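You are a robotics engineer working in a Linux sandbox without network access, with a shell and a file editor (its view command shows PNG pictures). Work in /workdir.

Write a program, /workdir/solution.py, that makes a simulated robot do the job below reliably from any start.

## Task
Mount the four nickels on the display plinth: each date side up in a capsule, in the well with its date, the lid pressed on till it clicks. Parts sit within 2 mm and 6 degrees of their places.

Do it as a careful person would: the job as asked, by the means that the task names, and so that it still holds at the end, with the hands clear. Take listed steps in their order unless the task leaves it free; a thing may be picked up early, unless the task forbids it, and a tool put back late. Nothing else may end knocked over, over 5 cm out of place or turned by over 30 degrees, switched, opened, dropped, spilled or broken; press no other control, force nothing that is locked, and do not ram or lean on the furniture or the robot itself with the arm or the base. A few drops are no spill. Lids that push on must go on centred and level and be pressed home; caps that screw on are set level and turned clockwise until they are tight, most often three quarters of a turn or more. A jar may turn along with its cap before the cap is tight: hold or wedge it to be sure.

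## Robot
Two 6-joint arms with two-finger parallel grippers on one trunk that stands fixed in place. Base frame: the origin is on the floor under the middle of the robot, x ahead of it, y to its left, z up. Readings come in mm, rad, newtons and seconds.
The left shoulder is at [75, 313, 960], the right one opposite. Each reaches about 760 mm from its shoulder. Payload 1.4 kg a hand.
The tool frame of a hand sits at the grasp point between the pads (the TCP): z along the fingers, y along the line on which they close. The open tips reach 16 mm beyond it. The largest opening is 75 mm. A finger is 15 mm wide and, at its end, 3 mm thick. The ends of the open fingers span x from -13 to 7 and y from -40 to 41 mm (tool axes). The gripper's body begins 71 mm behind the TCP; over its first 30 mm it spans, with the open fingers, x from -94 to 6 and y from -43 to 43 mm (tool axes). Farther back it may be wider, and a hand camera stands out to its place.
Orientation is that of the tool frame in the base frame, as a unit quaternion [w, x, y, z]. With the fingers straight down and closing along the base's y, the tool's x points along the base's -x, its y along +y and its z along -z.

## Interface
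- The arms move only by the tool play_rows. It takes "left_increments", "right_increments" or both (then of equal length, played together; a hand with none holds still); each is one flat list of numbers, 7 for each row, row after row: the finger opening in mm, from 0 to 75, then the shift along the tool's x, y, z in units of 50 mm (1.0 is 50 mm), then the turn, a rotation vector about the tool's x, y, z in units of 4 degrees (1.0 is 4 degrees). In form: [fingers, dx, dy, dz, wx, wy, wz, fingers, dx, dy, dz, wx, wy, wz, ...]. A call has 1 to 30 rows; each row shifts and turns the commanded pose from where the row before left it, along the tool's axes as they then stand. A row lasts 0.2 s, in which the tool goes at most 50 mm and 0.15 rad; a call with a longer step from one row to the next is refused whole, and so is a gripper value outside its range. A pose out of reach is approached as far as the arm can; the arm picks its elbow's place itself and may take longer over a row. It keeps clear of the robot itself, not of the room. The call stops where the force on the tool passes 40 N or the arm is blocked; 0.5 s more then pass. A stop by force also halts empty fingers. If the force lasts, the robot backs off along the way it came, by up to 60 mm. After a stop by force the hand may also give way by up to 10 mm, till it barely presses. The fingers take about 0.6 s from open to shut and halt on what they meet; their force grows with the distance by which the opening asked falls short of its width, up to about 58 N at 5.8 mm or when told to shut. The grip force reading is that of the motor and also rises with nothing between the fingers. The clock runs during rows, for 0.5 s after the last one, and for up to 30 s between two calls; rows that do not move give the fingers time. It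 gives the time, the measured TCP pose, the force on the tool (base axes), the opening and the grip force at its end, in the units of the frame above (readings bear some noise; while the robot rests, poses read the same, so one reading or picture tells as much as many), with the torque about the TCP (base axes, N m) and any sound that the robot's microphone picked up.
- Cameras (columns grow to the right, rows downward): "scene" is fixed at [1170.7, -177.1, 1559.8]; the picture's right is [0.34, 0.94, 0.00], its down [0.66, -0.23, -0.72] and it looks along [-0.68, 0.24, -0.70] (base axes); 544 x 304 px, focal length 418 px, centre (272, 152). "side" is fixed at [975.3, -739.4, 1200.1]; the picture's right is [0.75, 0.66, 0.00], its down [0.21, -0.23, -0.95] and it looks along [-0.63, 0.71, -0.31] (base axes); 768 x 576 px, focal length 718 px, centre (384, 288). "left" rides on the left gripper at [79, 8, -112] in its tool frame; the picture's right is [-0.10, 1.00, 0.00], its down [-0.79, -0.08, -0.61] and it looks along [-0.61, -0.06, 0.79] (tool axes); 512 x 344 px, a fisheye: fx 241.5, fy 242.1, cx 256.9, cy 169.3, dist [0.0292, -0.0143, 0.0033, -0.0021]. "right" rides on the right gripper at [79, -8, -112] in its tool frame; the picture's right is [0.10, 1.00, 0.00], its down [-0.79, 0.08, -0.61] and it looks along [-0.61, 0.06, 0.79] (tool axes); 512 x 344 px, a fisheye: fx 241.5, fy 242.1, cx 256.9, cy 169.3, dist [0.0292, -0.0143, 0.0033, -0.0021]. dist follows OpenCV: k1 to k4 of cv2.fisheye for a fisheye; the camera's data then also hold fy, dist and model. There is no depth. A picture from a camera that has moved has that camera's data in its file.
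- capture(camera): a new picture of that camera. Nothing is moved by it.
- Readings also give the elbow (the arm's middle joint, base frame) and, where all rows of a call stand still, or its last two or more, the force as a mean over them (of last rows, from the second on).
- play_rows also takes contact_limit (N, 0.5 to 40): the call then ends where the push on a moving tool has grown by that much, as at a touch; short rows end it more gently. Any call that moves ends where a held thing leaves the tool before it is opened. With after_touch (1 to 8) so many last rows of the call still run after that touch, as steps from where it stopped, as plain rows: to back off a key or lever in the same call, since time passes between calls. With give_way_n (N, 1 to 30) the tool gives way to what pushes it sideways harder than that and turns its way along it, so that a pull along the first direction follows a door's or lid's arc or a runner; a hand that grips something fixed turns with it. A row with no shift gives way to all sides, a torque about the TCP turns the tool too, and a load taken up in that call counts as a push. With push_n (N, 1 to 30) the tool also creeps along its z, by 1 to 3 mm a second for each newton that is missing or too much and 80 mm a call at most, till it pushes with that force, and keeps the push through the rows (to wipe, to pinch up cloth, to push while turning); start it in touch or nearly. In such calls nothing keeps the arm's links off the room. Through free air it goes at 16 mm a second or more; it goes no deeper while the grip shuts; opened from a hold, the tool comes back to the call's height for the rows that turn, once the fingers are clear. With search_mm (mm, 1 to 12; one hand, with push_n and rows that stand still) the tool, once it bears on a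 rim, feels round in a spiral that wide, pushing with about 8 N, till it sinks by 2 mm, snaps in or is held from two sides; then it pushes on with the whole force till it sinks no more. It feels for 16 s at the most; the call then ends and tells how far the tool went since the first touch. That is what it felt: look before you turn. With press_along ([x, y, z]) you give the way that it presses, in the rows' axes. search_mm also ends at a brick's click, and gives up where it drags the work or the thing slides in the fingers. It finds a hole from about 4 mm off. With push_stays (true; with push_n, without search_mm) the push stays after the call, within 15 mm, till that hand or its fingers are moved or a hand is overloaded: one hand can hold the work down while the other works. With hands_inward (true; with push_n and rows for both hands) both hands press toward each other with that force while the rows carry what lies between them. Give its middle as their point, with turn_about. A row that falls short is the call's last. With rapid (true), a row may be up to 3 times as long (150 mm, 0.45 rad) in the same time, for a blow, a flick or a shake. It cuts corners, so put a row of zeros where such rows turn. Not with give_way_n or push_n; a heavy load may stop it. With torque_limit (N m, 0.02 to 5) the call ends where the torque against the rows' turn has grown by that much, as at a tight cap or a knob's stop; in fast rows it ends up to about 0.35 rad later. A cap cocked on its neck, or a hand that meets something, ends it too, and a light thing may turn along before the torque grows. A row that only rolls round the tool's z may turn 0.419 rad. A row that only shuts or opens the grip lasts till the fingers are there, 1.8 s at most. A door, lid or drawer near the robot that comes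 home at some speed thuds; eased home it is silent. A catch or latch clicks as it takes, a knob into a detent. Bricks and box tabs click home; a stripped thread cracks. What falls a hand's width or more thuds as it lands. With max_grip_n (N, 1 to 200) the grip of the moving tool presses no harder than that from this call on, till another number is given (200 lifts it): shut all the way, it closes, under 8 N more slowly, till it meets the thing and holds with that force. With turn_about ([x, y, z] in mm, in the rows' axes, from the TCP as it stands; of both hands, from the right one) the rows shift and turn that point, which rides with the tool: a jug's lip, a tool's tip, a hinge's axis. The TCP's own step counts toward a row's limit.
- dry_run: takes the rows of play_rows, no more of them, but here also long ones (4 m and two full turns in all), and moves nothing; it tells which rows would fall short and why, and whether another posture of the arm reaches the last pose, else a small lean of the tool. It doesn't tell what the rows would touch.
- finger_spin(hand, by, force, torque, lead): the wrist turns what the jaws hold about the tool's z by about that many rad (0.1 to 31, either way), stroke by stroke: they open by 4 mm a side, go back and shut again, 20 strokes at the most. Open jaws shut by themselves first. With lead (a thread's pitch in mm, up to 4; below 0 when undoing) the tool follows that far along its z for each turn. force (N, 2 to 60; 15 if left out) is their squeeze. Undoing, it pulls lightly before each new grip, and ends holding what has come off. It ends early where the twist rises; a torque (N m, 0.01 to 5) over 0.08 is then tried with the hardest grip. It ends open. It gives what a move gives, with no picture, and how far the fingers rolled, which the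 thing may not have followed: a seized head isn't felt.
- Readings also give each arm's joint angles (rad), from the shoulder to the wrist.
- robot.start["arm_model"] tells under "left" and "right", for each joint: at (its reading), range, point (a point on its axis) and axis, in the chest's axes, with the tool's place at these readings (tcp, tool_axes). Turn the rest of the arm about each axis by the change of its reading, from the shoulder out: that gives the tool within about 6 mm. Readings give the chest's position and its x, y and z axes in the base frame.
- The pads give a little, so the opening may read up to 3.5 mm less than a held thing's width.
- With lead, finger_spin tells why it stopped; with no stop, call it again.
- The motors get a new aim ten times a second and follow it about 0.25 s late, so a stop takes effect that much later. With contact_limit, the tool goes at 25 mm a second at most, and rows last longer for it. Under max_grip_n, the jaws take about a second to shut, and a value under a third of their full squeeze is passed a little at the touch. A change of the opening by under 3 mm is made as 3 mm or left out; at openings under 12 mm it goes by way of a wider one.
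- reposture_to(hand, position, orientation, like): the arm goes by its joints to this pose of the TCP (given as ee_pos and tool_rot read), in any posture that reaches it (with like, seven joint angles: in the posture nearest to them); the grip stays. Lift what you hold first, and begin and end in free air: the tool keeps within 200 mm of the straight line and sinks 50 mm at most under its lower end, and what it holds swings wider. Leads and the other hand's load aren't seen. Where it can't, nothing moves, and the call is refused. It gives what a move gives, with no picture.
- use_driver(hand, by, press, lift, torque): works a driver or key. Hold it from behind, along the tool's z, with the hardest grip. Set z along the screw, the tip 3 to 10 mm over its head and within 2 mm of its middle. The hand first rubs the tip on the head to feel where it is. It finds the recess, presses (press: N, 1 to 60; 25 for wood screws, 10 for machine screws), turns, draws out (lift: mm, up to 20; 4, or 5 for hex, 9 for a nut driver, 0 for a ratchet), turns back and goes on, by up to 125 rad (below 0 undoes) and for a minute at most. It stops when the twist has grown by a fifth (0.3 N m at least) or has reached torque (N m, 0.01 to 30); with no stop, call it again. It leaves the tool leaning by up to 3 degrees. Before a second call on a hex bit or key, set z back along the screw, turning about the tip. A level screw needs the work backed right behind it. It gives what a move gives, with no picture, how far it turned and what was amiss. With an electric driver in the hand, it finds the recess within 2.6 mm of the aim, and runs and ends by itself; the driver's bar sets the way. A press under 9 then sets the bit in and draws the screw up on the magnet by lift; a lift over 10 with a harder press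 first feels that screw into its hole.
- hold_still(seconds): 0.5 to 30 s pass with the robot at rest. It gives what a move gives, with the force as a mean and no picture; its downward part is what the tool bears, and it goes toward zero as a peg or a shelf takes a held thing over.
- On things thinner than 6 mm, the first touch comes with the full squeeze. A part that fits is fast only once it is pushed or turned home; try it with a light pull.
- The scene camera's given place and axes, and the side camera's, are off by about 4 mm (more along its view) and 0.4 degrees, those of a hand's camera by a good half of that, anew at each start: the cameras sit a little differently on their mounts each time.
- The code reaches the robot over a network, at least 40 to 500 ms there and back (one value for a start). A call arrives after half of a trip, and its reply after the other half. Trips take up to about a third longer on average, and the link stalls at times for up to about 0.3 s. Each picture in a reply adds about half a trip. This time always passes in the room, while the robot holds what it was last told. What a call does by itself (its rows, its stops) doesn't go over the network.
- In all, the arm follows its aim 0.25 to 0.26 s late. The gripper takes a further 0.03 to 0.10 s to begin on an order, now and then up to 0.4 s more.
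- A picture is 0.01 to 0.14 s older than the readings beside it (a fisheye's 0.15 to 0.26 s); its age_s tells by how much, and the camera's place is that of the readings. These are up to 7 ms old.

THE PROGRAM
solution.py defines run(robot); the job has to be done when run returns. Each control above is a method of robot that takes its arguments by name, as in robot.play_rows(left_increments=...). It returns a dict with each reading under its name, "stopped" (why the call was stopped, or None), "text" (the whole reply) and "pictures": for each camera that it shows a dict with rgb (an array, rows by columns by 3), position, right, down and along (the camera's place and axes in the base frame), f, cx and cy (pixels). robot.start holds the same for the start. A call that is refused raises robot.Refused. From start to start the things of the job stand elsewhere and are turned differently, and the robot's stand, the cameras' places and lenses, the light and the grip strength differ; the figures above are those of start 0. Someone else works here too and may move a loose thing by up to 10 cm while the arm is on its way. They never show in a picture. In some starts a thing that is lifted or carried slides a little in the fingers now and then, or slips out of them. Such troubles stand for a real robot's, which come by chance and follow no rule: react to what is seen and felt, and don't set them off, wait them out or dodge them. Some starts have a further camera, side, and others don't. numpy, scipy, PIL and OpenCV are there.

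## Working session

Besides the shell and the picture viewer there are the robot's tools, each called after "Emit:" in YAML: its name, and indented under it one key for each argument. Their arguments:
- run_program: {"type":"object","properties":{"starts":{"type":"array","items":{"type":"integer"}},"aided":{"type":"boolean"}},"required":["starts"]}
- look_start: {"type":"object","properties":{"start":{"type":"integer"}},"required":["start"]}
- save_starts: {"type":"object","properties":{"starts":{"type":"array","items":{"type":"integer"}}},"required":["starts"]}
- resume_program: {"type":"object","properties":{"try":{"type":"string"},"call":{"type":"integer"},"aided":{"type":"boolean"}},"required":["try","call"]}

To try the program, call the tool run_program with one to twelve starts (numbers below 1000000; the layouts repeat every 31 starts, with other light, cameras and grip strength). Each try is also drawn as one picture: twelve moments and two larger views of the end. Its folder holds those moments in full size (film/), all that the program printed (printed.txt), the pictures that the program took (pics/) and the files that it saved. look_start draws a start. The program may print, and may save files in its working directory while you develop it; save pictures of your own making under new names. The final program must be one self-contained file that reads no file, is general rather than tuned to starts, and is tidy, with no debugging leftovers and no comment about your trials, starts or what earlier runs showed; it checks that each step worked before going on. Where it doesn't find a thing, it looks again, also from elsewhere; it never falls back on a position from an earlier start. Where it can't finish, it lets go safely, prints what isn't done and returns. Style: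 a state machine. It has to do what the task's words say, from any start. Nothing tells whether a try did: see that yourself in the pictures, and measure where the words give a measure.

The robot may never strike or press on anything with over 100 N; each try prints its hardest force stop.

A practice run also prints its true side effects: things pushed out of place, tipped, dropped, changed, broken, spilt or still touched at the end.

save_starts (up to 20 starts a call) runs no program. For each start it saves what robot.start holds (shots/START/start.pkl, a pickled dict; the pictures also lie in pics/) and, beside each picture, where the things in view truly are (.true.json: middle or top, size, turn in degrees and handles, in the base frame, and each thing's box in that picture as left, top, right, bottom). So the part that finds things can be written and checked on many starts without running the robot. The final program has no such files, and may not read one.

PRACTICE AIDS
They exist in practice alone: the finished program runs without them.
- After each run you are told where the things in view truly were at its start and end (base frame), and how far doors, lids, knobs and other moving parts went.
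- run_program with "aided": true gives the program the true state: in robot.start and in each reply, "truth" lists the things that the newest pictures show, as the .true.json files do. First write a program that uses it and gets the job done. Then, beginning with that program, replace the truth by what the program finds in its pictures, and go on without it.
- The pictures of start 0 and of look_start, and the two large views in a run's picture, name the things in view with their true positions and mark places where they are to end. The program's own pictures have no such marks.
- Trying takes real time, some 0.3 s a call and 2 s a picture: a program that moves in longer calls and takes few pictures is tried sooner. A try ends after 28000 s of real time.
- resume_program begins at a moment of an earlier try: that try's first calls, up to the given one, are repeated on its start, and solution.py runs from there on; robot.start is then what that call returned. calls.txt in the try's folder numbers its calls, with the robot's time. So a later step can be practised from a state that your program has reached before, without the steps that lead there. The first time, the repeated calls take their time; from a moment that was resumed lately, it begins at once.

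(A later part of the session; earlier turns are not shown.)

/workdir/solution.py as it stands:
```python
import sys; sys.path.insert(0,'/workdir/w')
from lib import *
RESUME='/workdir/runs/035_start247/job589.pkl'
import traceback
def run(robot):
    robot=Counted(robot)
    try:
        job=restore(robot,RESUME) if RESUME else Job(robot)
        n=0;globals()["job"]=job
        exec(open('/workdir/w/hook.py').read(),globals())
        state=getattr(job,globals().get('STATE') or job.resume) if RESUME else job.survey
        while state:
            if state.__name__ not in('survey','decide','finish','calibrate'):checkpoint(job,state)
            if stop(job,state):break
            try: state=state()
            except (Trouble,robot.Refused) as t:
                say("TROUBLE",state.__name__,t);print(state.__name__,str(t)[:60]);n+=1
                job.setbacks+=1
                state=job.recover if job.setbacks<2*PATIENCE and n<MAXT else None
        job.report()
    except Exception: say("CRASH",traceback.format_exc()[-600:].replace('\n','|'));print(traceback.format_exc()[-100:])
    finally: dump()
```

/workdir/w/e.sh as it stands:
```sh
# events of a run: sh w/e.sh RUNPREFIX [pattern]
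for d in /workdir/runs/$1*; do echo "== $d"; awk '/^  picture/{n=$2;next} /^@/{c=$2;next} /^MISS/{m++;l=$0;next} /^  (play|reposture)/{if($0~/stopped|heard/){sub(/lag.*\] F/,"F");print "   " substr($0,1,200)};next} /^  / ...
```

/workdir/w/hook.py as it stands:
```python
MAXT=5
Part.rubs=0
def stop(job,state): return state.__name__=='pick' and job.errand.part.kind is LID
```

```bash
cd /workdir; sh w/e.sh 037 | sed 's/model.*\] \([0-9]\) z/\1 z/' | cut -c1-100; python w/ev.py 037
```

```text
== /workdir/runs/037_start247
@589/0 RESTORE -72.75 [-80.87 -8.44 277.92]
@589/0 PUSH right [-88. 40. 0.] 75 [-52.68 10.67 303.05]
@589/4 SHOVE 1.0 21.64 1.27 [-0.01 -0.01 0.02] 0 z 1.4 [-2. 41. -8. -26. -10. -0.] (2 [-0.23 2.2 0.1
@589/5 SHOVE 1.81 21.81 11.28 [-0. 0.03 -0.05] 0 z 1.84 [-1. 21. -3. -18. -5. 1.]
@589/6 SHOVE 1.41 10.5 2.95 [0.2 0.04 0.16] 0 z 1.85 [-0. 41. -22. -18. -4. -0.]
@589/7 SHOVE 2.02 8.09 0.65 [0.18 0.09 0.17] 0 z 2.43 [2. 40. -21. -57. -6. 1.]
@589/8 SHOVE 2.9 7.94 2.61 [1.27 0.4 1.21] 0 z 2.56 [4. 29. -16. -84. -11. 2.]
@589/9 SHOVE 3.55 7.95 6.7 [2.76 1.3 2.61] 0 z 3.07 [5. 22. -19. -82. -14. 4.]
@589/10 SHOVE 3.71 7.16 10.85 [4.79 2.22 4.63] 0 z 5.03 [8. 24. -26. -60. -15. 5.]
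@589/11 SHOVE 3.36 6.81 7.98 [3.55 1.96 3.57] 0 z 3.16 [10. 27. -27. -58. -16. 7.]
@589/12 SHOVE 3.37 6.98 7.11 [3.11 1.87 3.19] 0 z 3.25 [12. 28. -22. -67. -19. 6.]
@589/13 SHOVE 3.47 7.24 7.04 [2.86 1.85 3.05] 0 z 3.44 [13. 31. -28. -62. -24. 7.]
@589/14 SHOVE 3.59 7.15 7.46 [2.98 2.21 3.26] 0 z 3.68 [13. 30. -25. -66. -30. 7.]
@589/15 SHOVE 3.65 7.05 9.05 [3.36 2.66 3.83] 0 z 3.87 [16. 25. -13. -71. -30. 7.]
@589/16 SHOVE 3.53 6.71 7.9 [3.02 2.71 3.66] 0 z 3.85 [18. 29. -15. -68. -29. 8.]
@589/17 SHOVE 3.54 7.08 7.47 [2.59 2.36 3.2 ] 0 z 4.24 [19. 31. -15. -69. -34. 8.]
@635/19 RESTORE -38.77 [-49.07 12.5 302.25]
@635/19 PUSH right [-22. 40. 0.] 45 [-22.1 44.32 309.89]
@635/24 SHOVE 1.0 20.67 2.53 [0.01 -0.01 -0.01] 0 z 1.7 [5. 44. -6. -22. -15. 3.] (4 [-0.84 -0.23 -0
@635/25 SHOVE 1.66 18.71 6.79 [0.02 -0.05 0.03] 0 z 1.73 [8. 33. -1. -37. -12. 5.]
@635/26 SHOVE 1.8 11.93 5.02 [0.01 0.06 0.04] 0 z 1.86 [12. 35. -4. -46. -9. 5.]
@635/27 SHOVE 2.16 7.02 0.3 [0.13 0.06 0.13] 0 z 2.18 [16. 40. -10. -72. -16. 5.]
@635/28 SHOVE 3.08 7.08 0.77 [0.2 0.1 0.08] 0 z 2.48 [19. 33. -10. -96. -25. 9.]
@635/29 SHOVE 3.95 6.54 1.49 [0.69 0.89 0.64] 0 z 2.68 [20. 30. -18. -109. -37. 11.]
@635/30 SHOVE 4.73 6.32 9.0 [5.65 5.87 3.82] 0 z 4.55 [20. 22. -19. -97. -44. 12.]
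@635/31 SHOVE 4.61 6.52 6.4 [2.96 3.46 2.27] 0 z 3.06 [23. 29. -32. -85. -46. 10.]
@635/32 SHOVE 4.8 5.5 6.23 [3.78 4.22 2.79] 0 z 3.1 [24. 29. -31. -90. -51. 11.]
@635/33 SHOVE 5.02 5.59 10.52 [5.52 7.02 4.51] 0 z 3.25 [24. 23. -25. -81. -54. 10.]
@635/34 SHOVE 4.71 5.26 6.71 [3.37 4.66 3.12] 0 z 3.36 [29. 39. -45. -68. -50. 10.]
@635/35 SHOVE 4.87 5.25 9.86 [5.08 7.26 5. ] 0 z 3.36 [28. 32. -31. -68. -55. 11.]
@676/37 RESTORE -15.4 [-20.73 47.11 319. ]
@676/37 PUSH left [88. -40. 0.] 105 [-28.76 0.48 -5.85]
@676/41 SHOVE 1.0 13.04 4.45 [0.03 -0.03 0.04] 0 z -3.58 [21. 32. 25. -1. -30. 10.] (2 [-0.69 1.86 0
@676/42 SHOVE 1.43 8.66 0.52 [-0.01 0.02 -0.01] 0 z -3.73 [28. 36. 17. 6. -46. 14.]
@676/43 SHOVE 2.32 8.12 0.59 [0.01 -0. -0.01] 0 z -3.78 [34. 40. 7. 17. -63. 22.]
@676/44 SHOVE 3.21 7.53 1.01 [-0.01 -0. -0.02] 0 z -3.68 [41. 41. 7. 17. -79. 24.]
@676/45 SHOVE 4.05 6.51 5.91 [-0.08 -0.3 0.33] 0 z -3.56 [41. 40. 8. 18. -89. 23.]
@676/46 SHOVE 4.3 1.3 0.84 [0.01 -0.02 0.01] 0 z -3.56 [51. 41. 6. 18. -94. 25.]
@676/47 SHOVE 5.16 0.48 1.09 [-0.07 -0.17 0.18] 0 z -3.35 [57. 41. 5. 18. -109. 29.]
@676/48 SHOVE 5.99 -0.19 5.76 [-0.42 -2.6 2.18] 0 z -3.44 [59. 41. 5. 18. -113. 33.]
@676/49 SHOVE 6.26 -0.81 16.48 [-1.52 -7.92 6.84] 0 z -3.24 [48. 41. 4. 9. -99. 31.]
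@676/50 SHOVE 5.24 -1.14 13.97 [-1.32 -7.23 6.37] 0 z -2.78 [40. 40. 1. -5. -92. 20.]
@676/51 SHOVE 4.53 -0.13 15.86 [-1.33 -8.51 7.2 ] 0 z -2.64 [29. 39. -3. -18. -81. 16.]
@676/52 SHOVE 3.58 1.45 1.04 [0.1 -0.28 0.23] 0 z -2.62 [42. 45. -16. -24. -69. 11.]
@676/53 SHOVE 4.42 0.95 13.38 [-0.5 -6.99 6.01] 0 z -2.75 [32. 32. 2. -43. -71. 14.]
@676/54 SHOVE 3.77 1.85 5.6 [0.27 -2.84 2.38] 0 z -2.58 [34. 42. -19. -33. -70. 11.]
@676/55 SHOVE 4.06 1.88 11.09 [0.39 -6.42 5.65] 0 z -1.92 [30. 33. -8. -36. -66. 14.]
@721/57 RESTORE 22.27 [-25.21 3.48 345.97]
@721/57 DONE
037_start247 12 ['old', 'dar', 'shi', 'mod'] max off 1.4 []
```

```bash
cd /workdir; ls; wc -l src/*.py; cat w/build.sh; cat w/mk.sh; cat w/hook_plain.py; cat w/drv.py
```

```text
pics
runs
shots
solution.py
src
start0
w
   58 src/a_geom.py
  162 src/b_vision.py
  101 src/c_things.py
   52 src/d_chain.py
  284 src/e_arm.py
  167 src/f_world.py
  153 src/g_plan.py
  710 src/h_job.py
  123 src/y_dev.py
 1810 total
cd /workdir/src; cat [a-y]_*.py > /workdir/w/lib.py
# dev build: sh w/mk.sh [checkpoint path]
cd /workdir; sh w/build.sh; (echo "import sys; sys.path.insert(0,'/workdir/w')"; echo "from lib import *"; echo "RESUME='$1'"; cat w/drv.py) > solution.py
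MAXT=14
def stop(job,state): return False
import traceback
def run(robot):
    robot=Counted(robot)
    try:
        job=restore(robot,RESUME) if RESUME else Job(robot)
        n=0;globals()["job"]=job
        exec(open('/workdir/w/hook.py').read(),globals())
        state=getattr(job,globals().get('STATE') or job.resume) if RESUME else job.survey
        while state:
            if state.__name__ not in('survey','decide','finish','calibrate'):checkpoint(job,state)
            if stop(job,state):break
            try: state=state()
            except (Trouble,robot.Refused) as t:
                say("TROUBLE",state.__name__,t);print(state.__name__,str(t)[:60]);n+=1
                job.setbacks+=1
                state=job.recover if job.setbacks<2*PATIENCE and n<MAXT else None
        job.report()
    except Exception: say("CRASH",traceback.format_exc()[-600:].replace('\n','|'));print(traceback.format_exc()[-100:])
    finally: dump()
```

```bash
cd /workdir; cat src/h_job.py
```

```text
# ------------------------------------------------------------------ the job

CARRY_HEIGHT = TABLE_HEIGHT + 50
CHECK_HEIGHT = TABLE_HEIGHT + 40
HIGH = TABLE_HEIGHT + 130
MOST_TRIM = 5.5         # an aim farther off its goal would lean on what is in the way
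PATIENCE = 7            # setbacks in a row before a well, or the job, is given up


class Well:
    def __init__(self, seat):
        self.seat, self.coin, self.stack, self.presses = seat, None, [], 0
        self.clicked = self.closed = self.given_up = False

    def wants(self):
        return (CAPSULE, COIN, LID, None)[len(self.stack)]

    def place_for(self, kind):
        """Capsules go in the middle of the well, the rest in the middle of the capsule."""
        return np.r_[(self.seat if kind is CAPSULE else self.stack[0].place)[:2], kind.ends]


class Errand:
    """One part's way with one arm: to its well, or to a place where it can be taken up again."""

    def __init__(self, arm, part, well, board, place):
        self.arm, self.part, self.well, self.board, self.place = arm, part, well, board, place
        self.nudges = self.searches = 0
        self.missed_at, self.pressed = None, False


class Job:
    """The state machine: each state is a method that gives the next one."""

    def __init__(self, robot):
        self.robot = robot
        self.arms = [Arm(robot, "left"), Arm(robot, "right")]
        self.boards = [Board(name) for name in ("plinth", "coin", "capsule", "lid")]
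        self.plinth, self.coin_board = self.boards[:2]
        self.table = Board("table")     # carries the parts that have strayed
        self.table.pose = level(0, 0, 0)
        self.coins = list(self.coin_board.parts)
        self.wells = [Well(seat) for seat in ROW]
        self.seen = {}                  # the boards' poses as the scene camera gives them
        self.home = self.active = self.errand = self.earlier = None
        self.calibrated = False
        self.slides = self.setbacks = 0     # since the job last got further
        self.pushes = 0

    def parts(self):
        return [part for board in self.boards + [self.table] for part in board.parts]

    def hulls(self):
        """Where the scene camera should see each board and each part."""
        things = {board: transform(pose, board.hull()) for board, pose in self.seen.items()}
        for part in self.parts():
            things[part] = transform(self.seen.get(part.board, part.board.pose), part.kind.hull() + part.place)
        return things

    # ---- moving about

    def retract(self, arm):
        arm.travel(arm.toward(arm.pose()[:3, 3], 440), max(CARRY_HEIGHT + 20, arm.pose()[2, 3]))
        arm.rise(TABLE_HEIGHT + 150)
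        arm.realign()

    def park(self):
        arm, self.active = self.active, None
        if arm:
            self.retract(arm)
            arm.use(UPRIGHT)
            arm.move(arm.joints_for(np.array([250, arm.base[1] + 20 * arm.side, TABLE_HEIGHT + 200])))

    def ready(self, arm, stance):
        """Parks the other arm and brings this one into a stance."""
        if self.active is not arm:
            self.park()
        elif arm.stance is not stance:
            self.retract(arm)
        self.active = arm
        if arm.stance is not stance:
            away = (arm.pose()[:3, 3] - arm.base) * (1, 1, 0)
            arm.use(stance)
            arm.move(arm.joints_for(arm.base * (1, 1, 0) + away * 420 / length(away) + HIGH * UP))

    def look(self, arm, board, span=0, doubtful=None):
        """A hand's picture in which the board has been located, leaving a doubtful part aside; None if it is not there."""
        view = arm.view()
        bare = view.hidden.copy()
        if arm.held:
            view.hide(transform(inverse(arm.mount) @ frame(arm.held_at, arm.stance.level), arm.held.kind.hull()))
        if doubtful:
            view.hide(transform(inverse(arm.camera()) @ frame(doubtful.position()), doubtful.kind.hull()), 6)
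        if board is self.table:
            for other in sorted(self.boards, key=lambda other: -other.gap(arm.pose()[:3, 3])) if span else ():
                if other.gap(arm.pose()[:3, 3]) < 90:
                    locate(arm, other, view, 25 if arm.sure else 80, 6)
        elif locate(arm, board, view, span) or not span and locate(arm, board, view, 15, 3):
            note_dates(arm, board, view)
        else:
            return None
        view.hidden = bare
        return view

    def find(self, arm, board):
        """Looks for a board from high above: from several sides of where it was, then all over the table."""
        last = board.pose
        arm.rise(HIGH)
        for offset in ((0, 70, 0), (-70, 0, 0), (0, -70, 0)):
            arm.travel(last[:3, 3] + np.multiply(offset, (1, arm.side, 1)), HIGH + 20)
            if locate(arm, board, arm.view(), 150, 90 if board.labels else 44):
                return
        for y in (-150, 50, 250) if self.setbacks else ():
            board.pose = level(540, y * arm.side, flat(last)[2])
            arm.travel(board.pose[:3, 3], HIGH + 20)
            if locate(arm, board, arm.view(), 200, 180):
                return
        board.pose = last
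        raise Trouble(f"the {board.name} board is not seen")

    def visit(self, arm, board, place):
        """Brings the tip over a place of a board and sees where the board is."""
        if board is self.table and not arm.sure:
            self.visit(arm, max(self.boards, key=lambda other: arm.spare(other.pose[:3, 3])), np.zeros(3))
        for _ in range(5):
            expected, low = transform(board.pose, place), arm.sure
            arm.travel(expected, CARRY_HEIGHT if low else HIGH)
            view = self.look(arm, board, 110)
            if view is None:
                self.find(arm, board)
            elif low and length(transform(board.pose, place) - expected) < 25:
                return view
        raise Trouble(f"the {board.name} board is not seen steadily")

    def steer(self, arm, board, place, across, heights, point=None):
        """Settles until the camera sees the tip, or another point of the tool, near enough to a place of the board."""
        def near():
            miss[:] = arm.pose(point)[:3, 3] - transform(board.pose, place)
            say("MISS", miss @ board.pose[:3, :3])  # DEV
            return length(miss[:2]) < across + slack and heights[0] - slack < miss[2] < heights[1] + slack + lands

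        miss, trim = np.zeros(3), arm.trim
        for attempt in range(20):
            slack, lands = 0.04 * attempt, np.clip(0.3 * (attempt - 6), 0, 2.5) if arm.held else 0
            arm.settle(transform(board.pose, place), point)
            found = near()
            if found:
                view = self.look(arm, board)
                if view is None:
                    raise Trouble(f"the {board.name} board is no longer seen")
                found = near()
            gain = max(0.25, 0.7 / (1 + attempt)) * np.array([1, 1, not heights[0] < miss[2] < heights[1] or across > 3])
            arm.trim = np.clip(arm.trim - gain * miss, -MOST_TRIM, MOST_TRIM)
            if found:
                return view
            if attempt > 2 and length(miss) > 7:
                break
        arm.trim = trim
        raise Trouble("the hand does not settle")

    def rub(self, arm, part, shift):
        """Draws a part along by shift, in its board's frame, with the shut fingertips on its middle."""
        board, top = part.board, part.place + part.kind.height * UP
        arm.opening = 3.0
        self.steer(arm, board, top + 8 * UP, 2, (-2.5, 2.5))
        shift = board.pose[:3, :3] @ shift
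        way = shift / max(length(shift), 0.5)
        arm.touch(transform(board.pose, top), 2)
        aim = arm.exert(arm.joints_for(arm.pose()[:3, 3] + shift + way), way - 2 * UP)
        arm.play([*np.linspace(arm.aim, aim, 7 + int(length(shift) / 3)), aim])
        say("RUB", shift, arm.pose()[:3, 3] - transform(board.pose, top))  # DEV
        arm.rise(CHECK_HEIGHT)
        arm.grip(part.kind.gape)

    def way_out(self, arm, part):
        """The shortest shift of a stray part that leaves room for the open fingers on both sides of it."""
        def gaps(points):
            return np.min([board.gap(points) for board in beside]
                          + [np.linalg.norm((points - centre)[..., :2], axis=-1) - radius for centre, radius in discs], 0)

        spot = part.position()
        beside = [board for board in self.boards if board.gap(spot) > 0]
        discs = [(other.position(), other.kind.radius) for other in self.parts() if other is not part]
        discs += [(transform(board.pose, seat), 9) for board in self.boards[1:] for seat in (ROW if board.labels else SQUARE)]
        across = arm.pose()[:3, 1] * (1, 1, 0)
        fingers = np.array([side * (part.kind.gape / 2 + 2) * across + back * np.cross(across, UP)
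                            for side in (-1, 1) for back in (-3, 8, 18)])
        shifts = [size * np.array([np.cos(angle), np.sin(angle), 0]) for size in range(0, 40, 6) for angle in np.radians(range(0, 360, 20))]
        least = min(gaps(spot), part.kind.radius) - 1
        free = [shift for shift in shifts if gaps(np.linspace(spot, spot + shift, 8)).min() > least]
        shift = next((shift for shift in free if gaps(spot + shift + fingers).min() > 2), np.zeros(3))
        return shift + 4 * shift / max(length(shift), 1)

    def picture(self, camera):
        reply = self.robot.capture(camera=camera)
        trace("picture", self.arms[0], reply)  # DEV
        return View(reply["pictures"][camera])

    def spare(self, position):
        return max(arm.spare(position) for arm in self.arms)

    def well_spare(self, well):
        return self.spare(transform(self.plinth.pose, well.seat))

    # ---- states: finding things

    def survey(self):
        view = View(self.robot.start["pictures"]["scene"])
        orders = (self.boards, self.boards[:2] + self.boards[:1:-1])
        found = max((find_boards(view, view.pose, order, []) for order in orders),
                    key=lambda found: sum(score for score, _ in found.values()))
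        for board, (score, pose) in found.items():
            board.pose = self.seen[board] = pose
        self.earlier = view, self.hulls()
        return self.calibrate

    def calibrate(self):
        """Finds where each hand's camera sits, with a light board behind the dark fingers."""
        for arm in sorted(self.arms, key=lambda arm: arm.spare(self.plinth.pose[:3, 3])):
            self.ready(arm, OVERHEAD)
            tries = []
            for board in sorted(self.boards[1:], key=lambda board: -arm.spare(board.pose[:3, 3])):
                arm.travel(board.pose[:3, 3], HIGH)
                tries.append(arm.calibrate())
                if tries[-1][0] > 0.8:
                    break
            arm.mount = max(tries, key=lambda found: found[0])[1]
        self.calibrated = True
        return self.inspect

    def inspect(self):
        """Sees with a hand's camera where the plinth lies for the arms."""
        arm = max(self.arms, key=lambda arm: arm.spare(self.plinth.pose[:3, 3]))
        self.ready(arm, OVERHEAD)
        arm.opening = 75.0
        self.visit(arm, self.plinth, PLINTH_TOP * UP)
        return self.decide

    def read_dates(self):
        """Pairs each well with the coin whose label looks the same."""
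        for sharpness, offset in ((0.9, 35), (1.2, -30), (1.4, 20)):
            for board, k in itertools.product((self.plinth, self.coin_board), (1, 2, 0, 3)):
                if board.dates[k][0] < sharpness:
                    place = board.labels[k] + (0, offset, 0)
                    arm = max(self.arms, key=lambda arm: min(arm.spare(transform(board.pose, place)), 0) + (arm is self.active))
                    self.ready(arm, OVERHEAD)
                    arm.opening = 75.0
                    self.visit(arm, board, place)
            order, lead = pair_dates(self.plinth, self.coin_board)
            if lead > 0.15:
                for well, k in zip(self.wells, order):
                    well.coin = self.coins[k]
                return self.decide
        raise Trouble("the dates cannot be read")

    # ---- states: choosing the next step

    def decide(self):
        self.errand = None
        for arm in self.arms:
            arm.reach = arm.reach_in(OVERHEAD)
        work = self.waiting()
        say("DECIDE", [round(arm.reach) for arm in self.arms], [round(self.well_spare(well)) for well in self.wells])  # DEV
        if not work:
            return self.finish if self.home is None else self.restore
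        untouched = self.home is None and not self.plinth.parts
        if self.empty_wells() and self.slides < 4 and min(map(self.well_spare, work)) < (4 if untouched else -4):
            return self.slide
        if self.wells[0].coin is None:
            return self.read_dates
        options = [option for well in work for option in self.options(well)]
        if not options:
            work[0].given_up = self.setbacks > 2
            raise Trouble(f"no {work[0].wants().name} is within reach")
        self.errand = min(options, key=lambda option: option[0])[1]
        return self.pick if self.errand.well.wants() else self.press

    def waiting(self):
        return [well for well in self.wells if not (well.closed or well.given_up)]

    def empty_wells(self):
        return [well for well in self.wells if not self.plinth.parts_at(well.seat)]

    def reaching(self, position):
        """The arms that reach a position with ease, else the one that just does."""
        return [arm for arm in self.arms if arm.spare(position) >= np.clip(self.spare(position), -RESERVE, 0)]

    def options(self, well):
        """The errands that bring the well's next part to it or nearer, each with its rank."""
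        kind, workers = well.wants(), self.reaching(transform(self.plinth.pose, well.seat))
        if kind is None:
            for arm in workers:
                yield (-1, arm is not self.active), Errand(arm, well.stack[-1], well, self.plinth, well.place_for(LID))
        for part in self.parts():
            if part.kind is not kind or part.board is self.plinth or kind is COIN and part is not well.coin or any(
                    other.place[2] + other.kind.hollow > part.place[2] + 1 for other in part.board.parts_at(part.place) if other is not part):
                continue
            for arm in self.reaching(part.position()):
                ease = (arm is not self.active, self.well_spare(well), -arm.spare(part.position()))
                if arm in workers:
                    yield (part.board.name == kind.name, *ease), Errand(arm, part, well, self.plinth, well.place_for(kind))
                    continue
                for seat in ROW:
                    shared = min(other.spare(transform(self.coin_board.pose, seat)) for other in self.arms)
                    below = self.coin_board.parts_at(seat)
                    if shared > 0 and (not below or kind is not COIN and all(other.kind is COIN for other in below)):
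< truncated lines 309-459 >
...the boards with the scene camera. The plinth's own place moves with it when another moves it."""
        self.park()
        view = self.picture("scene")
        for board in self.boards:
            poses = (follow(view, board, self.seen[board], span, turn) for span, turn in ((25, 6), (140, 44), (400, 180)))
            pose = next((pose for pose in poses if pose is not None), None)
            if pose is None:
                continue
            if board is self.plinth and self.home is not None and apart(pose, self.seen[board]) > 25:
                self.home = self.home + flat(pose) - flat(self.seen[board])
            if apart(pose, board.pose) > 40:
                board.pose = pose
            self.seen[board] = pose
        return view

    def track(self, arm, expected):
        """Follows the plinth with the scene camera while an arm moves it; tells whether it shows."""
        plinth, before, view = self.plinth, self.seen[self.plinth], self.picture("scene")
        for hull in arm.limbs():
            view.hide(transform(inverse(view.pose), hull))
        found = follow(view, plinth, expected, 22, 10)
        self.seen[plinth] = expected if found is None else found
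        plinth.pose = level(*flat(plinth.pose) + flat(self.seen[plinth]) - flat(before))
        return found is not None

    def review(self):
        """Clears the hand after it has moved the plinth, and sees where that has got to."""
        self.active.rise(CARRY_HEIGHT)
        home, self.home = self.home, None
        offset = flat(self.seen[self.plinth]) - flat(self.plinth.pose)
        self.earlier = self.overview(), self.hulls()
        self.home, self.plinth.pose = home, level(*flat(self.seen[self.plinth]) - offset)

    def slide(self):
        """Slides the plinth, no farther than it must, to where the arms reach the wells that wait."""
        plinth = self.plinth
        self.slides += 1
        room = Room(self.overview(), self.seen)
        self.home = room.start if self.home is None else self.home
        offset = room.start - flat(plinth.pose)
        need = Need([well.seat for well in self.waiting()], [(arm.base[:2] + offset[:2], arm.reach - 4) for arm in self.arms])
        margin, goal = room.best_pose(need, self.home)
        say("SLIDE", margin, (goal - room.start) * (1, 1, 57.3), "offset", offset)  # DEV
        if margin < need.margin(*room.start) + 2:
            return self.inspect
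        pinch, stance = self.choose_pinch([level(*pose - offset) for pose in np.linspace(room.start, goal, 7)], room)
        arm = pinch.arm
        self.ready(arm, stance)
        arm.opening = min(75.0, pinch.width + 20)
        self.visit(arm, plinth, pinch.place)
        self.steer(arm, plinth, pinch.place + 16 * UP, 4, (-4, 4))
        self.steer(arm, plinth, pinch.place + 6 * UP, 2.5, (-2, 2))
        arm.touch(transform(plinth.pose, pinch.place), 1.5)
        arm.grip(0, max_grip_n=200)
        say("PINCH", arm.hand, pinch.place, pinch.width, np.degrees(stance.tilt), stance.roll, arm.read("opening"), arm.now()[2])  # DEV
        try:
            self.tow(arm, pinch, goal, lambda pose: need.margin(*pose) > min(margin - 2, 9))
            arm.move(arm.now(), pace=10)
        except (Trouble, self.robot.Refused) as trouble:
            print(f"The hold on the plinth ended early: {trouble}")
            say("TOW", trouble)  # DEV
        arm.grip(min(75.0, arm.read("opening") + 16))
        self.review()
        reached = need.margin(*flat(self.seen[plinth]))
        say("SLID", reached, leeway(self.home, *flat(self.seen[plinth])))  # DEV
        if apart(self.seen[plinth], level(*goal)) < apart(level(*room.start), level(*goal)) - 15:
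            self.slides = min(self.slides, 1)
        return self.slide if reached < min(margin - 5, 2) and self.slides < 4 else self.inspect

    def choose_pinch(self, path, room):
        """The hold that is firmest and lasts longest along the path, and the stance that takes it."""
        best = ((0,), None, None)
        for arm, well, tilt in itertools.product(self.arms, self.empty_wells(), (36, 42, 46)):
            for side in [(0, -1, 0)] + [(np.sign(well.seat[0]), 0, 0)] * (well in self.wells[1:-1]):
                pinch = Pinch(arm, well.seat, np.array(side, float), self.plinth)
                stances = list(itertools.takewhile(bool, (pinch.stance(pose, tilt) for pose in path)))
                if len(stances) > 1 and room.gap_at(transform(level(*room.start), pinch.outside)) > 0:
                    elbow = arm.solve(transform(path[0], pinch.place), stances[0])[2]
                    merit = (min(len(stances), 3), elbow > EASY_ELBOW, pinch.width, len(stances), min(elbow, 0.9), -abs(tilt - 42))
                    best = max(best, (merit, pinch, stances[0]), key=lambda option: option[0])
        if best[1] is None:
            raise Trouble("the plinth is out of reach")
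        return best[1:]

    def tow(self, arm, pinch, goal, enough):
        """Draws the held plinth straight toward goal, stroke by stroke, until it is far enough or the hold gives."""
        def left():
            gap = goal - flat(self.seen[self.plinth])
            return np.r_[gap[:2], GYRATION * wrap(gap[2])]

        plinth, pull, whole, gripped, blind = self.plinth, 3.5, left(), arm.read("opening"), 0
        for _ in range(int(length(whole) / 6) + 8):
            before, seen, hand = left(), self.seen[plinth], arm.pose()
            if enough(flat(seen)) or length(before) < 3 or blind > 3 or not pinch.width - 7 < arm.read("opening") < gripped + 0.7:
                break
            step = before - whole * max(0, (before @ whole / length(whole) - STROKE) / length(whole))
            step *= min(1, 1.3 * STROKE / length(step))
            way = step / length(step)
            target = level(*flat(plinth.pose) + step / (1, 1, GYRATION)) @ inverse(plinth.pose) @ hand
            joints = arm.chain.solve(frame(target[:3, 3], tool_turn(heading(target[:3, 2]), arm.stance.tilt)), arm.now(), arm.tip)
            if not arm.manages(joints):
                break
            force = pull * way * (1, 1, 0)
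            torque = (pull * GYRATION * way[2] + np.cross(plinth.pose[:3, 3] - hand[:3, 3], force)[2]) * UP
            aim = arm.exert(joints, force - 1.2 * UP, torque)
            arm.play(arm.ramp([aim], 8) + [aim])
            carried = [level(*pose[:2, 3], heading(pose[:3, 2])) for pose in (arm.pose(), hand)]
            expected = level(*flat(seen) + flat(carried[0] @ inverse(carried[1]) @ plinth.pose) - flat(plinth.pose))
            blind = 0 if self.track(arm, expected) else blind + 1
            say("TOW", pull, step, before - left(), "blind", blind, (flat(expected) - flat(self.seen[plinth])) * (1, 1, 80),  # DEV
                "z", arm.pose()[2, 3] - 760, arm.read("opening"), (1e3 * (arm.aim - arm.joints())).round())  # DEV
            pull = np.clip(pull + 0.1 * (0.7 * step - (before - left())) @ way + 0.3 * (length(before - left()) < 2), 2, 8.5)

    def restore(self):
        """Pushes the plinth back toward its own place."""
        plinth, room = self.plinth, Room(self.overview(), self.seen)
        say("RESTORE", leeway(self.home, *room.start), (room.start - self.home) * (1, 1, 57.3))  # DEV
        if leeway(self.home, *room.start) > 6 or self.pushes >= 6:
            return self.finish
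        self.pushes += 1
        offset = room.start - flat(plinth.pose)
        choice = room.best_push({arm: (arm.base[:2] + offset[:2], arm.reach_in(PUSHING) - 6) for arm in self.arms}, self.home)
        if choice is None:
            return self.finish
        arm, push, distance, goal = choice
        say("PUSH", arm.hand, push.place, distance, (flat(goal) - self.home) * (1, 1, 57.3))  # DEV
        self.ready(arm, PUSHING)
        arm.opening, start = 3.0, push.start(plinth.pose, arm.base)
        self.visit(arm, plinth, start)
        self.steer(arm, plinth, start + 28 * UP, 2.5, (-4, 4))
        arm.touch(transform(plinth.pose, start), 1.5)
        try:
            self.shove(arm, push, distance, goal, room)
            arm.move(arm.joints_near(arm.pose()[:3, 3] + plinth.pose[:3, :3] @ (4 * UP - 8 * push.inward), 0), pace=10)
        except (Trouble, self.robot.Refused) as trouble:
            print(f"The push on the plinth ended early: {trouble}")
            say("SHOVE", trouble)  # DEV
        self.review()
        return self.restore

    def shove(self, arm, push, distance, goal, room):
        """Slides the fingertips along the table, stroke by stroke, as long as that brings the plinth nearer to goal."""
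        plinth, force, floor, blind = self.plinth, 1.0, arm.pose()[2, 3], 0
        for _ in range(int(distance / 6) + 8):
            seen, hand, inward = self.seen[plinth], arm.pose()[:3, 3], plinth.pose[:3, :3] @ push.inward
            ahead, lifted = seen @ push.motion(STROKE), hand[2] > floor + 5
            if (apart(ahead, goal) > apart(seen, goal) or leeway(self.home, *flat(seen)) > 20
                    or room.clearance(ahead) < min(2, room.clearance(seen)) or blind > 4 or hand[2] > floor + 13):
                break
            standoff = (transform(plinth.pose, push.place) - hand) @ inward
            target = transform(plinth.pose @ push.motion(0 if lifted else STROKE), push.place - standoff * push.inward)
            joints = arm.solve(np.r_[target[:2], min(hand[2], floor)], PUSHING)
            if not arm.manages(joints):
                break
            aim = arm.exert(joints, (1 if lifted else force) * inward - 2.2 * UP)
            arm.play(arm.ramp([aim], 8) + [aim])
            gone = length((arm.pose()[:3, 3] - hand)[:2])
            blind = 0 if self.track(arm, seen @ push.motion(max(0, gone - max(0, standoff - 10)))) else blind + 1
            say("SHOVE", force, standoff, gone, (flat(self.seen[plinth]) - flat(seen)) * (1, 1, 80), "model", (flat(seen @ push.motion(gone)) - flat(seen)) * (1, 1, 80),  # DEV
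                blind, "z", arm.pose()[2, 3] - 760, (1e3 * (arm.aim - arm.joints())).round())  # DEV
            if not lifted:
                force = np.clip(force + 0.12 * (0.8 * STROKE - gone), 1, 8)

    # ---- states: after trouble

    def recover(self):
        """Gets the hand free, then takes the work up again or gives it up."""
        arm, errand = self.active, self.errand
        if arm:
            if arm.held and not arm.grips(arm.held.kind):
                errand.missed_at, arm.held = arm.pose(arm.held_at)[:3, 3], None
            if not arm.held and arm.read("opening") > 8:
                arm.grip(min(75, arm.read("opening") + 10))
            arm.rise(max(CARRY_HEIGHT, arm.pose()[2, 3]))
            if arm.adrift and not arm.held:
                self.retract(arm)
        holds = arm and arm.held
        if self.setbacks > PATIENCE:
            if errand is None or errand.well.given_up:
                return self.finish
            errand.well.given_up, self.setbacks = True, 0
            return self.put_back if holds else self.decide
        if holds:
            return self.put
        if self.setbacks % 2 == 0 or errand is None:
            self.overview()
        if errand is None:
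            return self.inspect if self.calibrated else self.calibrate
        if errand.part not in self.parts():
            return self.seek if errand.searches < 2 else self.decide
        return self.check if errand.part.board is errand.board is not self.table else self.decide

    def seek(self):
        """Looks for a part that has gone astray: where the scene has changed, then all along its way."""
        errand = self.errand
        part, missed_at, origin = errand.part, errand.missed_at, errand.part.position()
        errand.searches += 1
        way = np.linspace(missed_at, origin, int(length(missed_at - origin) / 80) + 2)
        spots = [(spot, 28) for spot in new_spots(*self.earlier, self.overview(), self.hulls(), way)]
        spots += [(spot, 75) for spot in way] + [(missed_at + 80 * np.array([np.cos(angle), np.sin(angle), 0]), 100)
                                                 for angle in np.radians(np.arange(0, 360, 72))]
        known = [(other.board, other.place, other.kind) for other in self.parts()]
        known += [(self.boards[-1], seat + (LID.waits + 1) * UP, COIN) for seat in SQUARE]     # posts as wide as a coin
        for spot, span in spots:
            arm = errand.arm if errand.arm.spare(spot) > -40 else max(self.arms, key=lambda arm: arm.spare(spot))
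            if arm.solve(arm.toward(np.r_[spot[:2], HIGH - 40], arm.reach - 40), OVERHEAD) is None:
                continue
            self.ready(arm, OVERHEAD)
            arm.opening = 75.0
            arm.travel(spot, HIGH - 40)
            view = self.look(arm, self.table, span)
            wells = [(self.plinth, seat + CAPSULE.ends * UP, CAPSULE) for seat in ROW if span > 30]
            for board, place, kind in known + wells:
                view.hide(transform(inverse(arm.camera()) @ board.pose @ frame(place), kind.hull()), 2)
            stray = Part(part.kind, self.table, (*spot[:2], BOARD_TOP))
            if scan(arm, stray, view, span):
                say("FOUND", stray.place, truth(stray))  # DEV
                for board, place, within in ((errand.board, errand.place, 9), (part.board, part.place, 4)):
                    there = transform(inverse(board.pose), stray.position())
                    if board is not self.table and length((there - place)[:2]) < within and there[2] > place[2] - 8:
                        part.lay(board, (*there[:2], place[2]))
                        return self.check if board is errand.board else self.decide
                part.lay(self.table, stray.place)
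                return self.decide
        if length((missed_at - transform(errand.board.pose, errand.place))[:2]) < 12:
            part.lay(errand.board, errand.place)
            return self.check
        raise Trouble(f"the {part.kind.name} is not found")

    # ---- states: the end

    def finish(self):
        """Lays down what a hand may still hold, and clears the hands."""
        arm = self.active
        if arm and arm.held:
            arm.touch(arm.pose()[:3, 3] * (1, 1, 0) + (TABLE_HEIGHT + 12) * UP, 2)
            kind, arm.held = arm.held.kind, None
            arm.grip(kind.gape)
            arm.rise(CARRY_HEIGHT)
        self.park()
        say("DONE")  # DEV
        return None

    def report(self):
        for number, well in enumerate(self.wells, 1):
            if not well.closed:
                lack = f"has no {well.wants().name}" if well.wants() else "has a lid that is not pressed home"
                print(f"Not done: well {number} {lack}.")
        if self.home is not None and leeway(self.home, *flat(self.seen[self.plinth])) < 0:
            print("Not done: the plinth is not back in its place.")
        if all(well.closed for well in self.wells):
            print("All four nickels are mounted.")
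```

```bash
cd /workdir; sed -n 305,465p src/h_job.py
```

```text
                for seat in ROW:
                    shared = min(other.spare(transform(self.coin_board.pose, seat)) for other in self.arms)
                    below = self.coin_board.parts_at(seat)
                    if shared > 0 and (not below or kind is not COIN and all(other.kind is COIN for other in below)):
                        top = PEDESTAL_TOP + sum(other.kind.height for other in below)
                        yield (2 + len(below), *ease, -shared), Errand(arm, part, well, self.coin_board, seat + (top - kind.hollow) * UP)

    # ---- states: handling parts

    def pick(self):
        arm, part = self.errand.arm, self.errand.part
        kind, board = part.kind, part.board
        say("PICK", kind.name, arm.hand, board.name, part.place, "spare", arm.spare(part.position()))  # DEV
        self.ready(arm, OVERHEAD)
        arm.opening = kind.gape
        view = self.visit(arm, board, part.place)
        seen = scan(arm, part, view, 25) if board is self.table else sight(arm, part, view)
        if arm.spare(part.position()) < -RESERVE:
            raise Trouble(f"the {kind.name} is out of reach")
        seen |= sight(arm, part, self.steer(arm, board, part.place + (kind.height + 7) * UP, 4, (-4, 4)))
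        if seen and board is self.table and part.rubs < 3 and self.way_out(arm, part).any():
            return self.clear
        for again in (True, True, False) if seen and board is not self.table else (False,):
            if board is self.table:
                sight(arm, part, self.steer(arm, board, part.place + 3 * UP, 1.2, (-3, 3)))
                arm.touch(part.position(), 1.5)
                part.place[2] = arm.pose()[2, 3] - TABLE_HEIGHT
            else:
                sight(arm, part, self.steer(arm, board, part.place + kind.grip * UP, 1.5, (-1.0, 0.6)))
            arm.grip(0, max_grip_n=20)
            arm.held_at = transform(inverse(arm.pose((0, 0, 0))), part.position()) * (1, 0, 1)
            say("HELD", arm.stance.level.T @ (arm.held_at - arm.tip), arm.read("opening"), truth(part))  # DEV
            if arm.grips(kind) and not (again and arm.held_height() + kind.grip > 2):
                arm.held, arm.clicked, self.errand.well.presses, part.rubs = part, False, 0, 0
                board.parts.remove(part)
                arm.rise(CARRY_HEIGHT)
                return self.put
            arm.grip(kind.gape)
        board.parts.remove(part)
        self.errand.missed_at = part.position()
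        raise Trouble(f"the {kind.name} is not gripped")

    def clear(self):
        """Draws a stray part away from what would be in the fingers' way."""
        arm, part = self.errand.arm, self.errand.part
        part.rubs += 1
        shift = self.way_out(arm, part)
        self.rub(arm, part, shift)
        part.place = part.place + 0.7 * shift
        return self.pick

    def put(self):
        errand = self.errand
        arm, part, board, place = errand.arm, errand.part, errand.board, errand.place
        mounts = board is self.plinth
        release = np.r_[place[:2], part.kind.released + arm.held_height() if mounts else place[2] + 0.7]
        say("PUT", part.kind.name, arm.hand, board.name, release, "spare", arm.spare(transform(board.pose, place)))  # DEV
        self.ready(arm, OVERHEAD)
        release = release + inject(self)  # DEV
        sight_held(arm, self.visit(arm, board, place))
        arm.reach = arm.reach_in(OVERHEAD)
        if arm.spare(transform(board.pose, place)) < (-8 if self.empty_wells() and self.slides < 4 else -RESERVE) and board is not part.board:
            self.setbacks += 1
            return self.put_back
        sight_held(arm, self.steer(arm, board, release + 9 * UP, 4, (-4, 4), arm.held_at))
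        self.steer(arm, board, release, 0.6 if mounts else 1.2, (-2.0, 1.0), arm.held_at)
        arm.held = None
        part.lay(board, place)
        arm.grip(part.kind.gape)
        arm.rise(CHECK_HEIGHT)
        return self.check

    def put_back(self):
        errand = self.errand
        self.errand = Errand(errand.arm, errand.part, errand.well, errand.part.board, errand.part.place)
        return self.put

    def check(self):
        """Sees whether the part that was let go lies in its seat."""
        errand = self.errand
        arm, part, board, well = errand.arm, errand.part, errand.board, errand.well
        self.ready(arm, OVERHEAD)
        arm.opening = part.kind.gape
        near = length(arm.pose()[:3, 3] - part.position()) < 45
        view = near and self.look(arm, board, doubtful=part) or self.visit(arm, board, part.place)
        in_capsule = board is self.plinth and part.kind is COIN
        if in_capsule and sight(arm, well.stack[0], view):
            errand.place = well.place_for(COIN)
        gone = in_capsule and looks_empty(arm, well.stack[0], view)
        seen = not gone and (sight(arm, part, view) or scan(arm, part, view, 14))
        off = length((part.place - errand.place)[:2])
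        say("CHECK", part.kind.name, seen, part.place - errand.place, truth(part))  # DEV
        well.stack = [other for other in well.stack if other is not part]
        well.clicked |= arm.clicked and part.kind is LID and board is self.plinth
        if gone or not (seen or in_capsule or errand.searches or well.clicked):
            board.parts.remove(part)
            errand.missed_at = part.position()
            raise Trouble(f"the {part.kind.name} is not seen in its place")
        if board is self.plinth:
            allowed = part.kind.snug + 0.2 * self.setbacks + (0.8 if errand.nudges else 0)
            sits = well.clicked or off < allowed and well.presses < 2 and (seen or errand.nudges or self.setbacks > 3)
            if sits or errand.nudges > 3 and off < 2.5:
                well.stack.append(part)
                well.closed = errand.pressed
                if well.closed or part.kind is not LID:
                    self.slides = self.setbacks = 0
                return self.decide
            if in_capsule and errand.nudges < 4 and off < 10:
                return self.nudge
        if board is self.plinth or off > 7:
            board.parts.remove(part)
            part.lay(self.table, part.position() - TABLE_HEIGHT * UP)
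            raise Trouble(f"the {part.kind.name} does not sit in its place")
        return self.decide

    def nudge(self):
        """Rubs a coin that may lie askew toward its seat."""
        errand = self.errand
        arm, coin = errand.arm, errand.part
        errand.nudges += 1
        gap = (errand.place - coin.place) * (1, 1, 0)
        self.rub(arm, coin, gap)
        coin.place = (coin.place + errand.place) / 2 if length(gap) > 3 else errand.place
        return self.check

    def press(self):
        """Presses the lid home with the shut fingertips, harder until it clicks."""
        arm, well = self.errand.arm, self.errand.well
        top = well.place_for(LID) + LID.height * UP
        if arm is not self.active or length(arm.pose()[:3, 3] - transform(self.plinth.pose, top)) > 40:
            self.ready(arm, OVERHEAD)
            self.visit(arm, self.plinth, top)
        arm.opening, arm.clicked = 3.0, well.clicked
        well.presses += 1
        self.steer(arm, self.plinth, top + 7 * UP, 1.5, (-2.5, 2.5))
        joints = arm.joints_for(transform(self.plinth.pose, top))
        way = 0.4 * arm.pose()[:3, 2] * (1, 1, 0) - UP
        for force in (1, 6, 10, 13, 16, 19, 22):
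            aim = arm.exert(joints, force * way)
            arm.play(arm.ramp([aim], 6) + [aim])
            if arm.clicked and force > 12:
                break
        say("PRESS", force, arm.clicked, (1e3 * (arm.aim - arm.joints())).round())  # DEV
        arm.move(joints, pace=10)
        arm.rise(CHECK_HEIGHT)
        if not arm.clicked:
            raise Trouble("the lid does not click")
        well.clicked, self.errand.pressed = True, True
        arm.grip(LID.gape)
        return self.check

    # ---- states: sliding the plinth

    def overview(self):
        """Parks the arms and follows the boards with the scene camera. The plinth's own place moves with it when another moves it."""
        self.park()
        view = self.picture("scene")
        for board in self.boards:
            poses = (follow(view, board, self.seen[board], span, turn) for span, turn in ((25, 6), (140, 44), (400, 180)))
            pose = next((pose for pose in poses if pose is not None), None)
            if pose is None:
```

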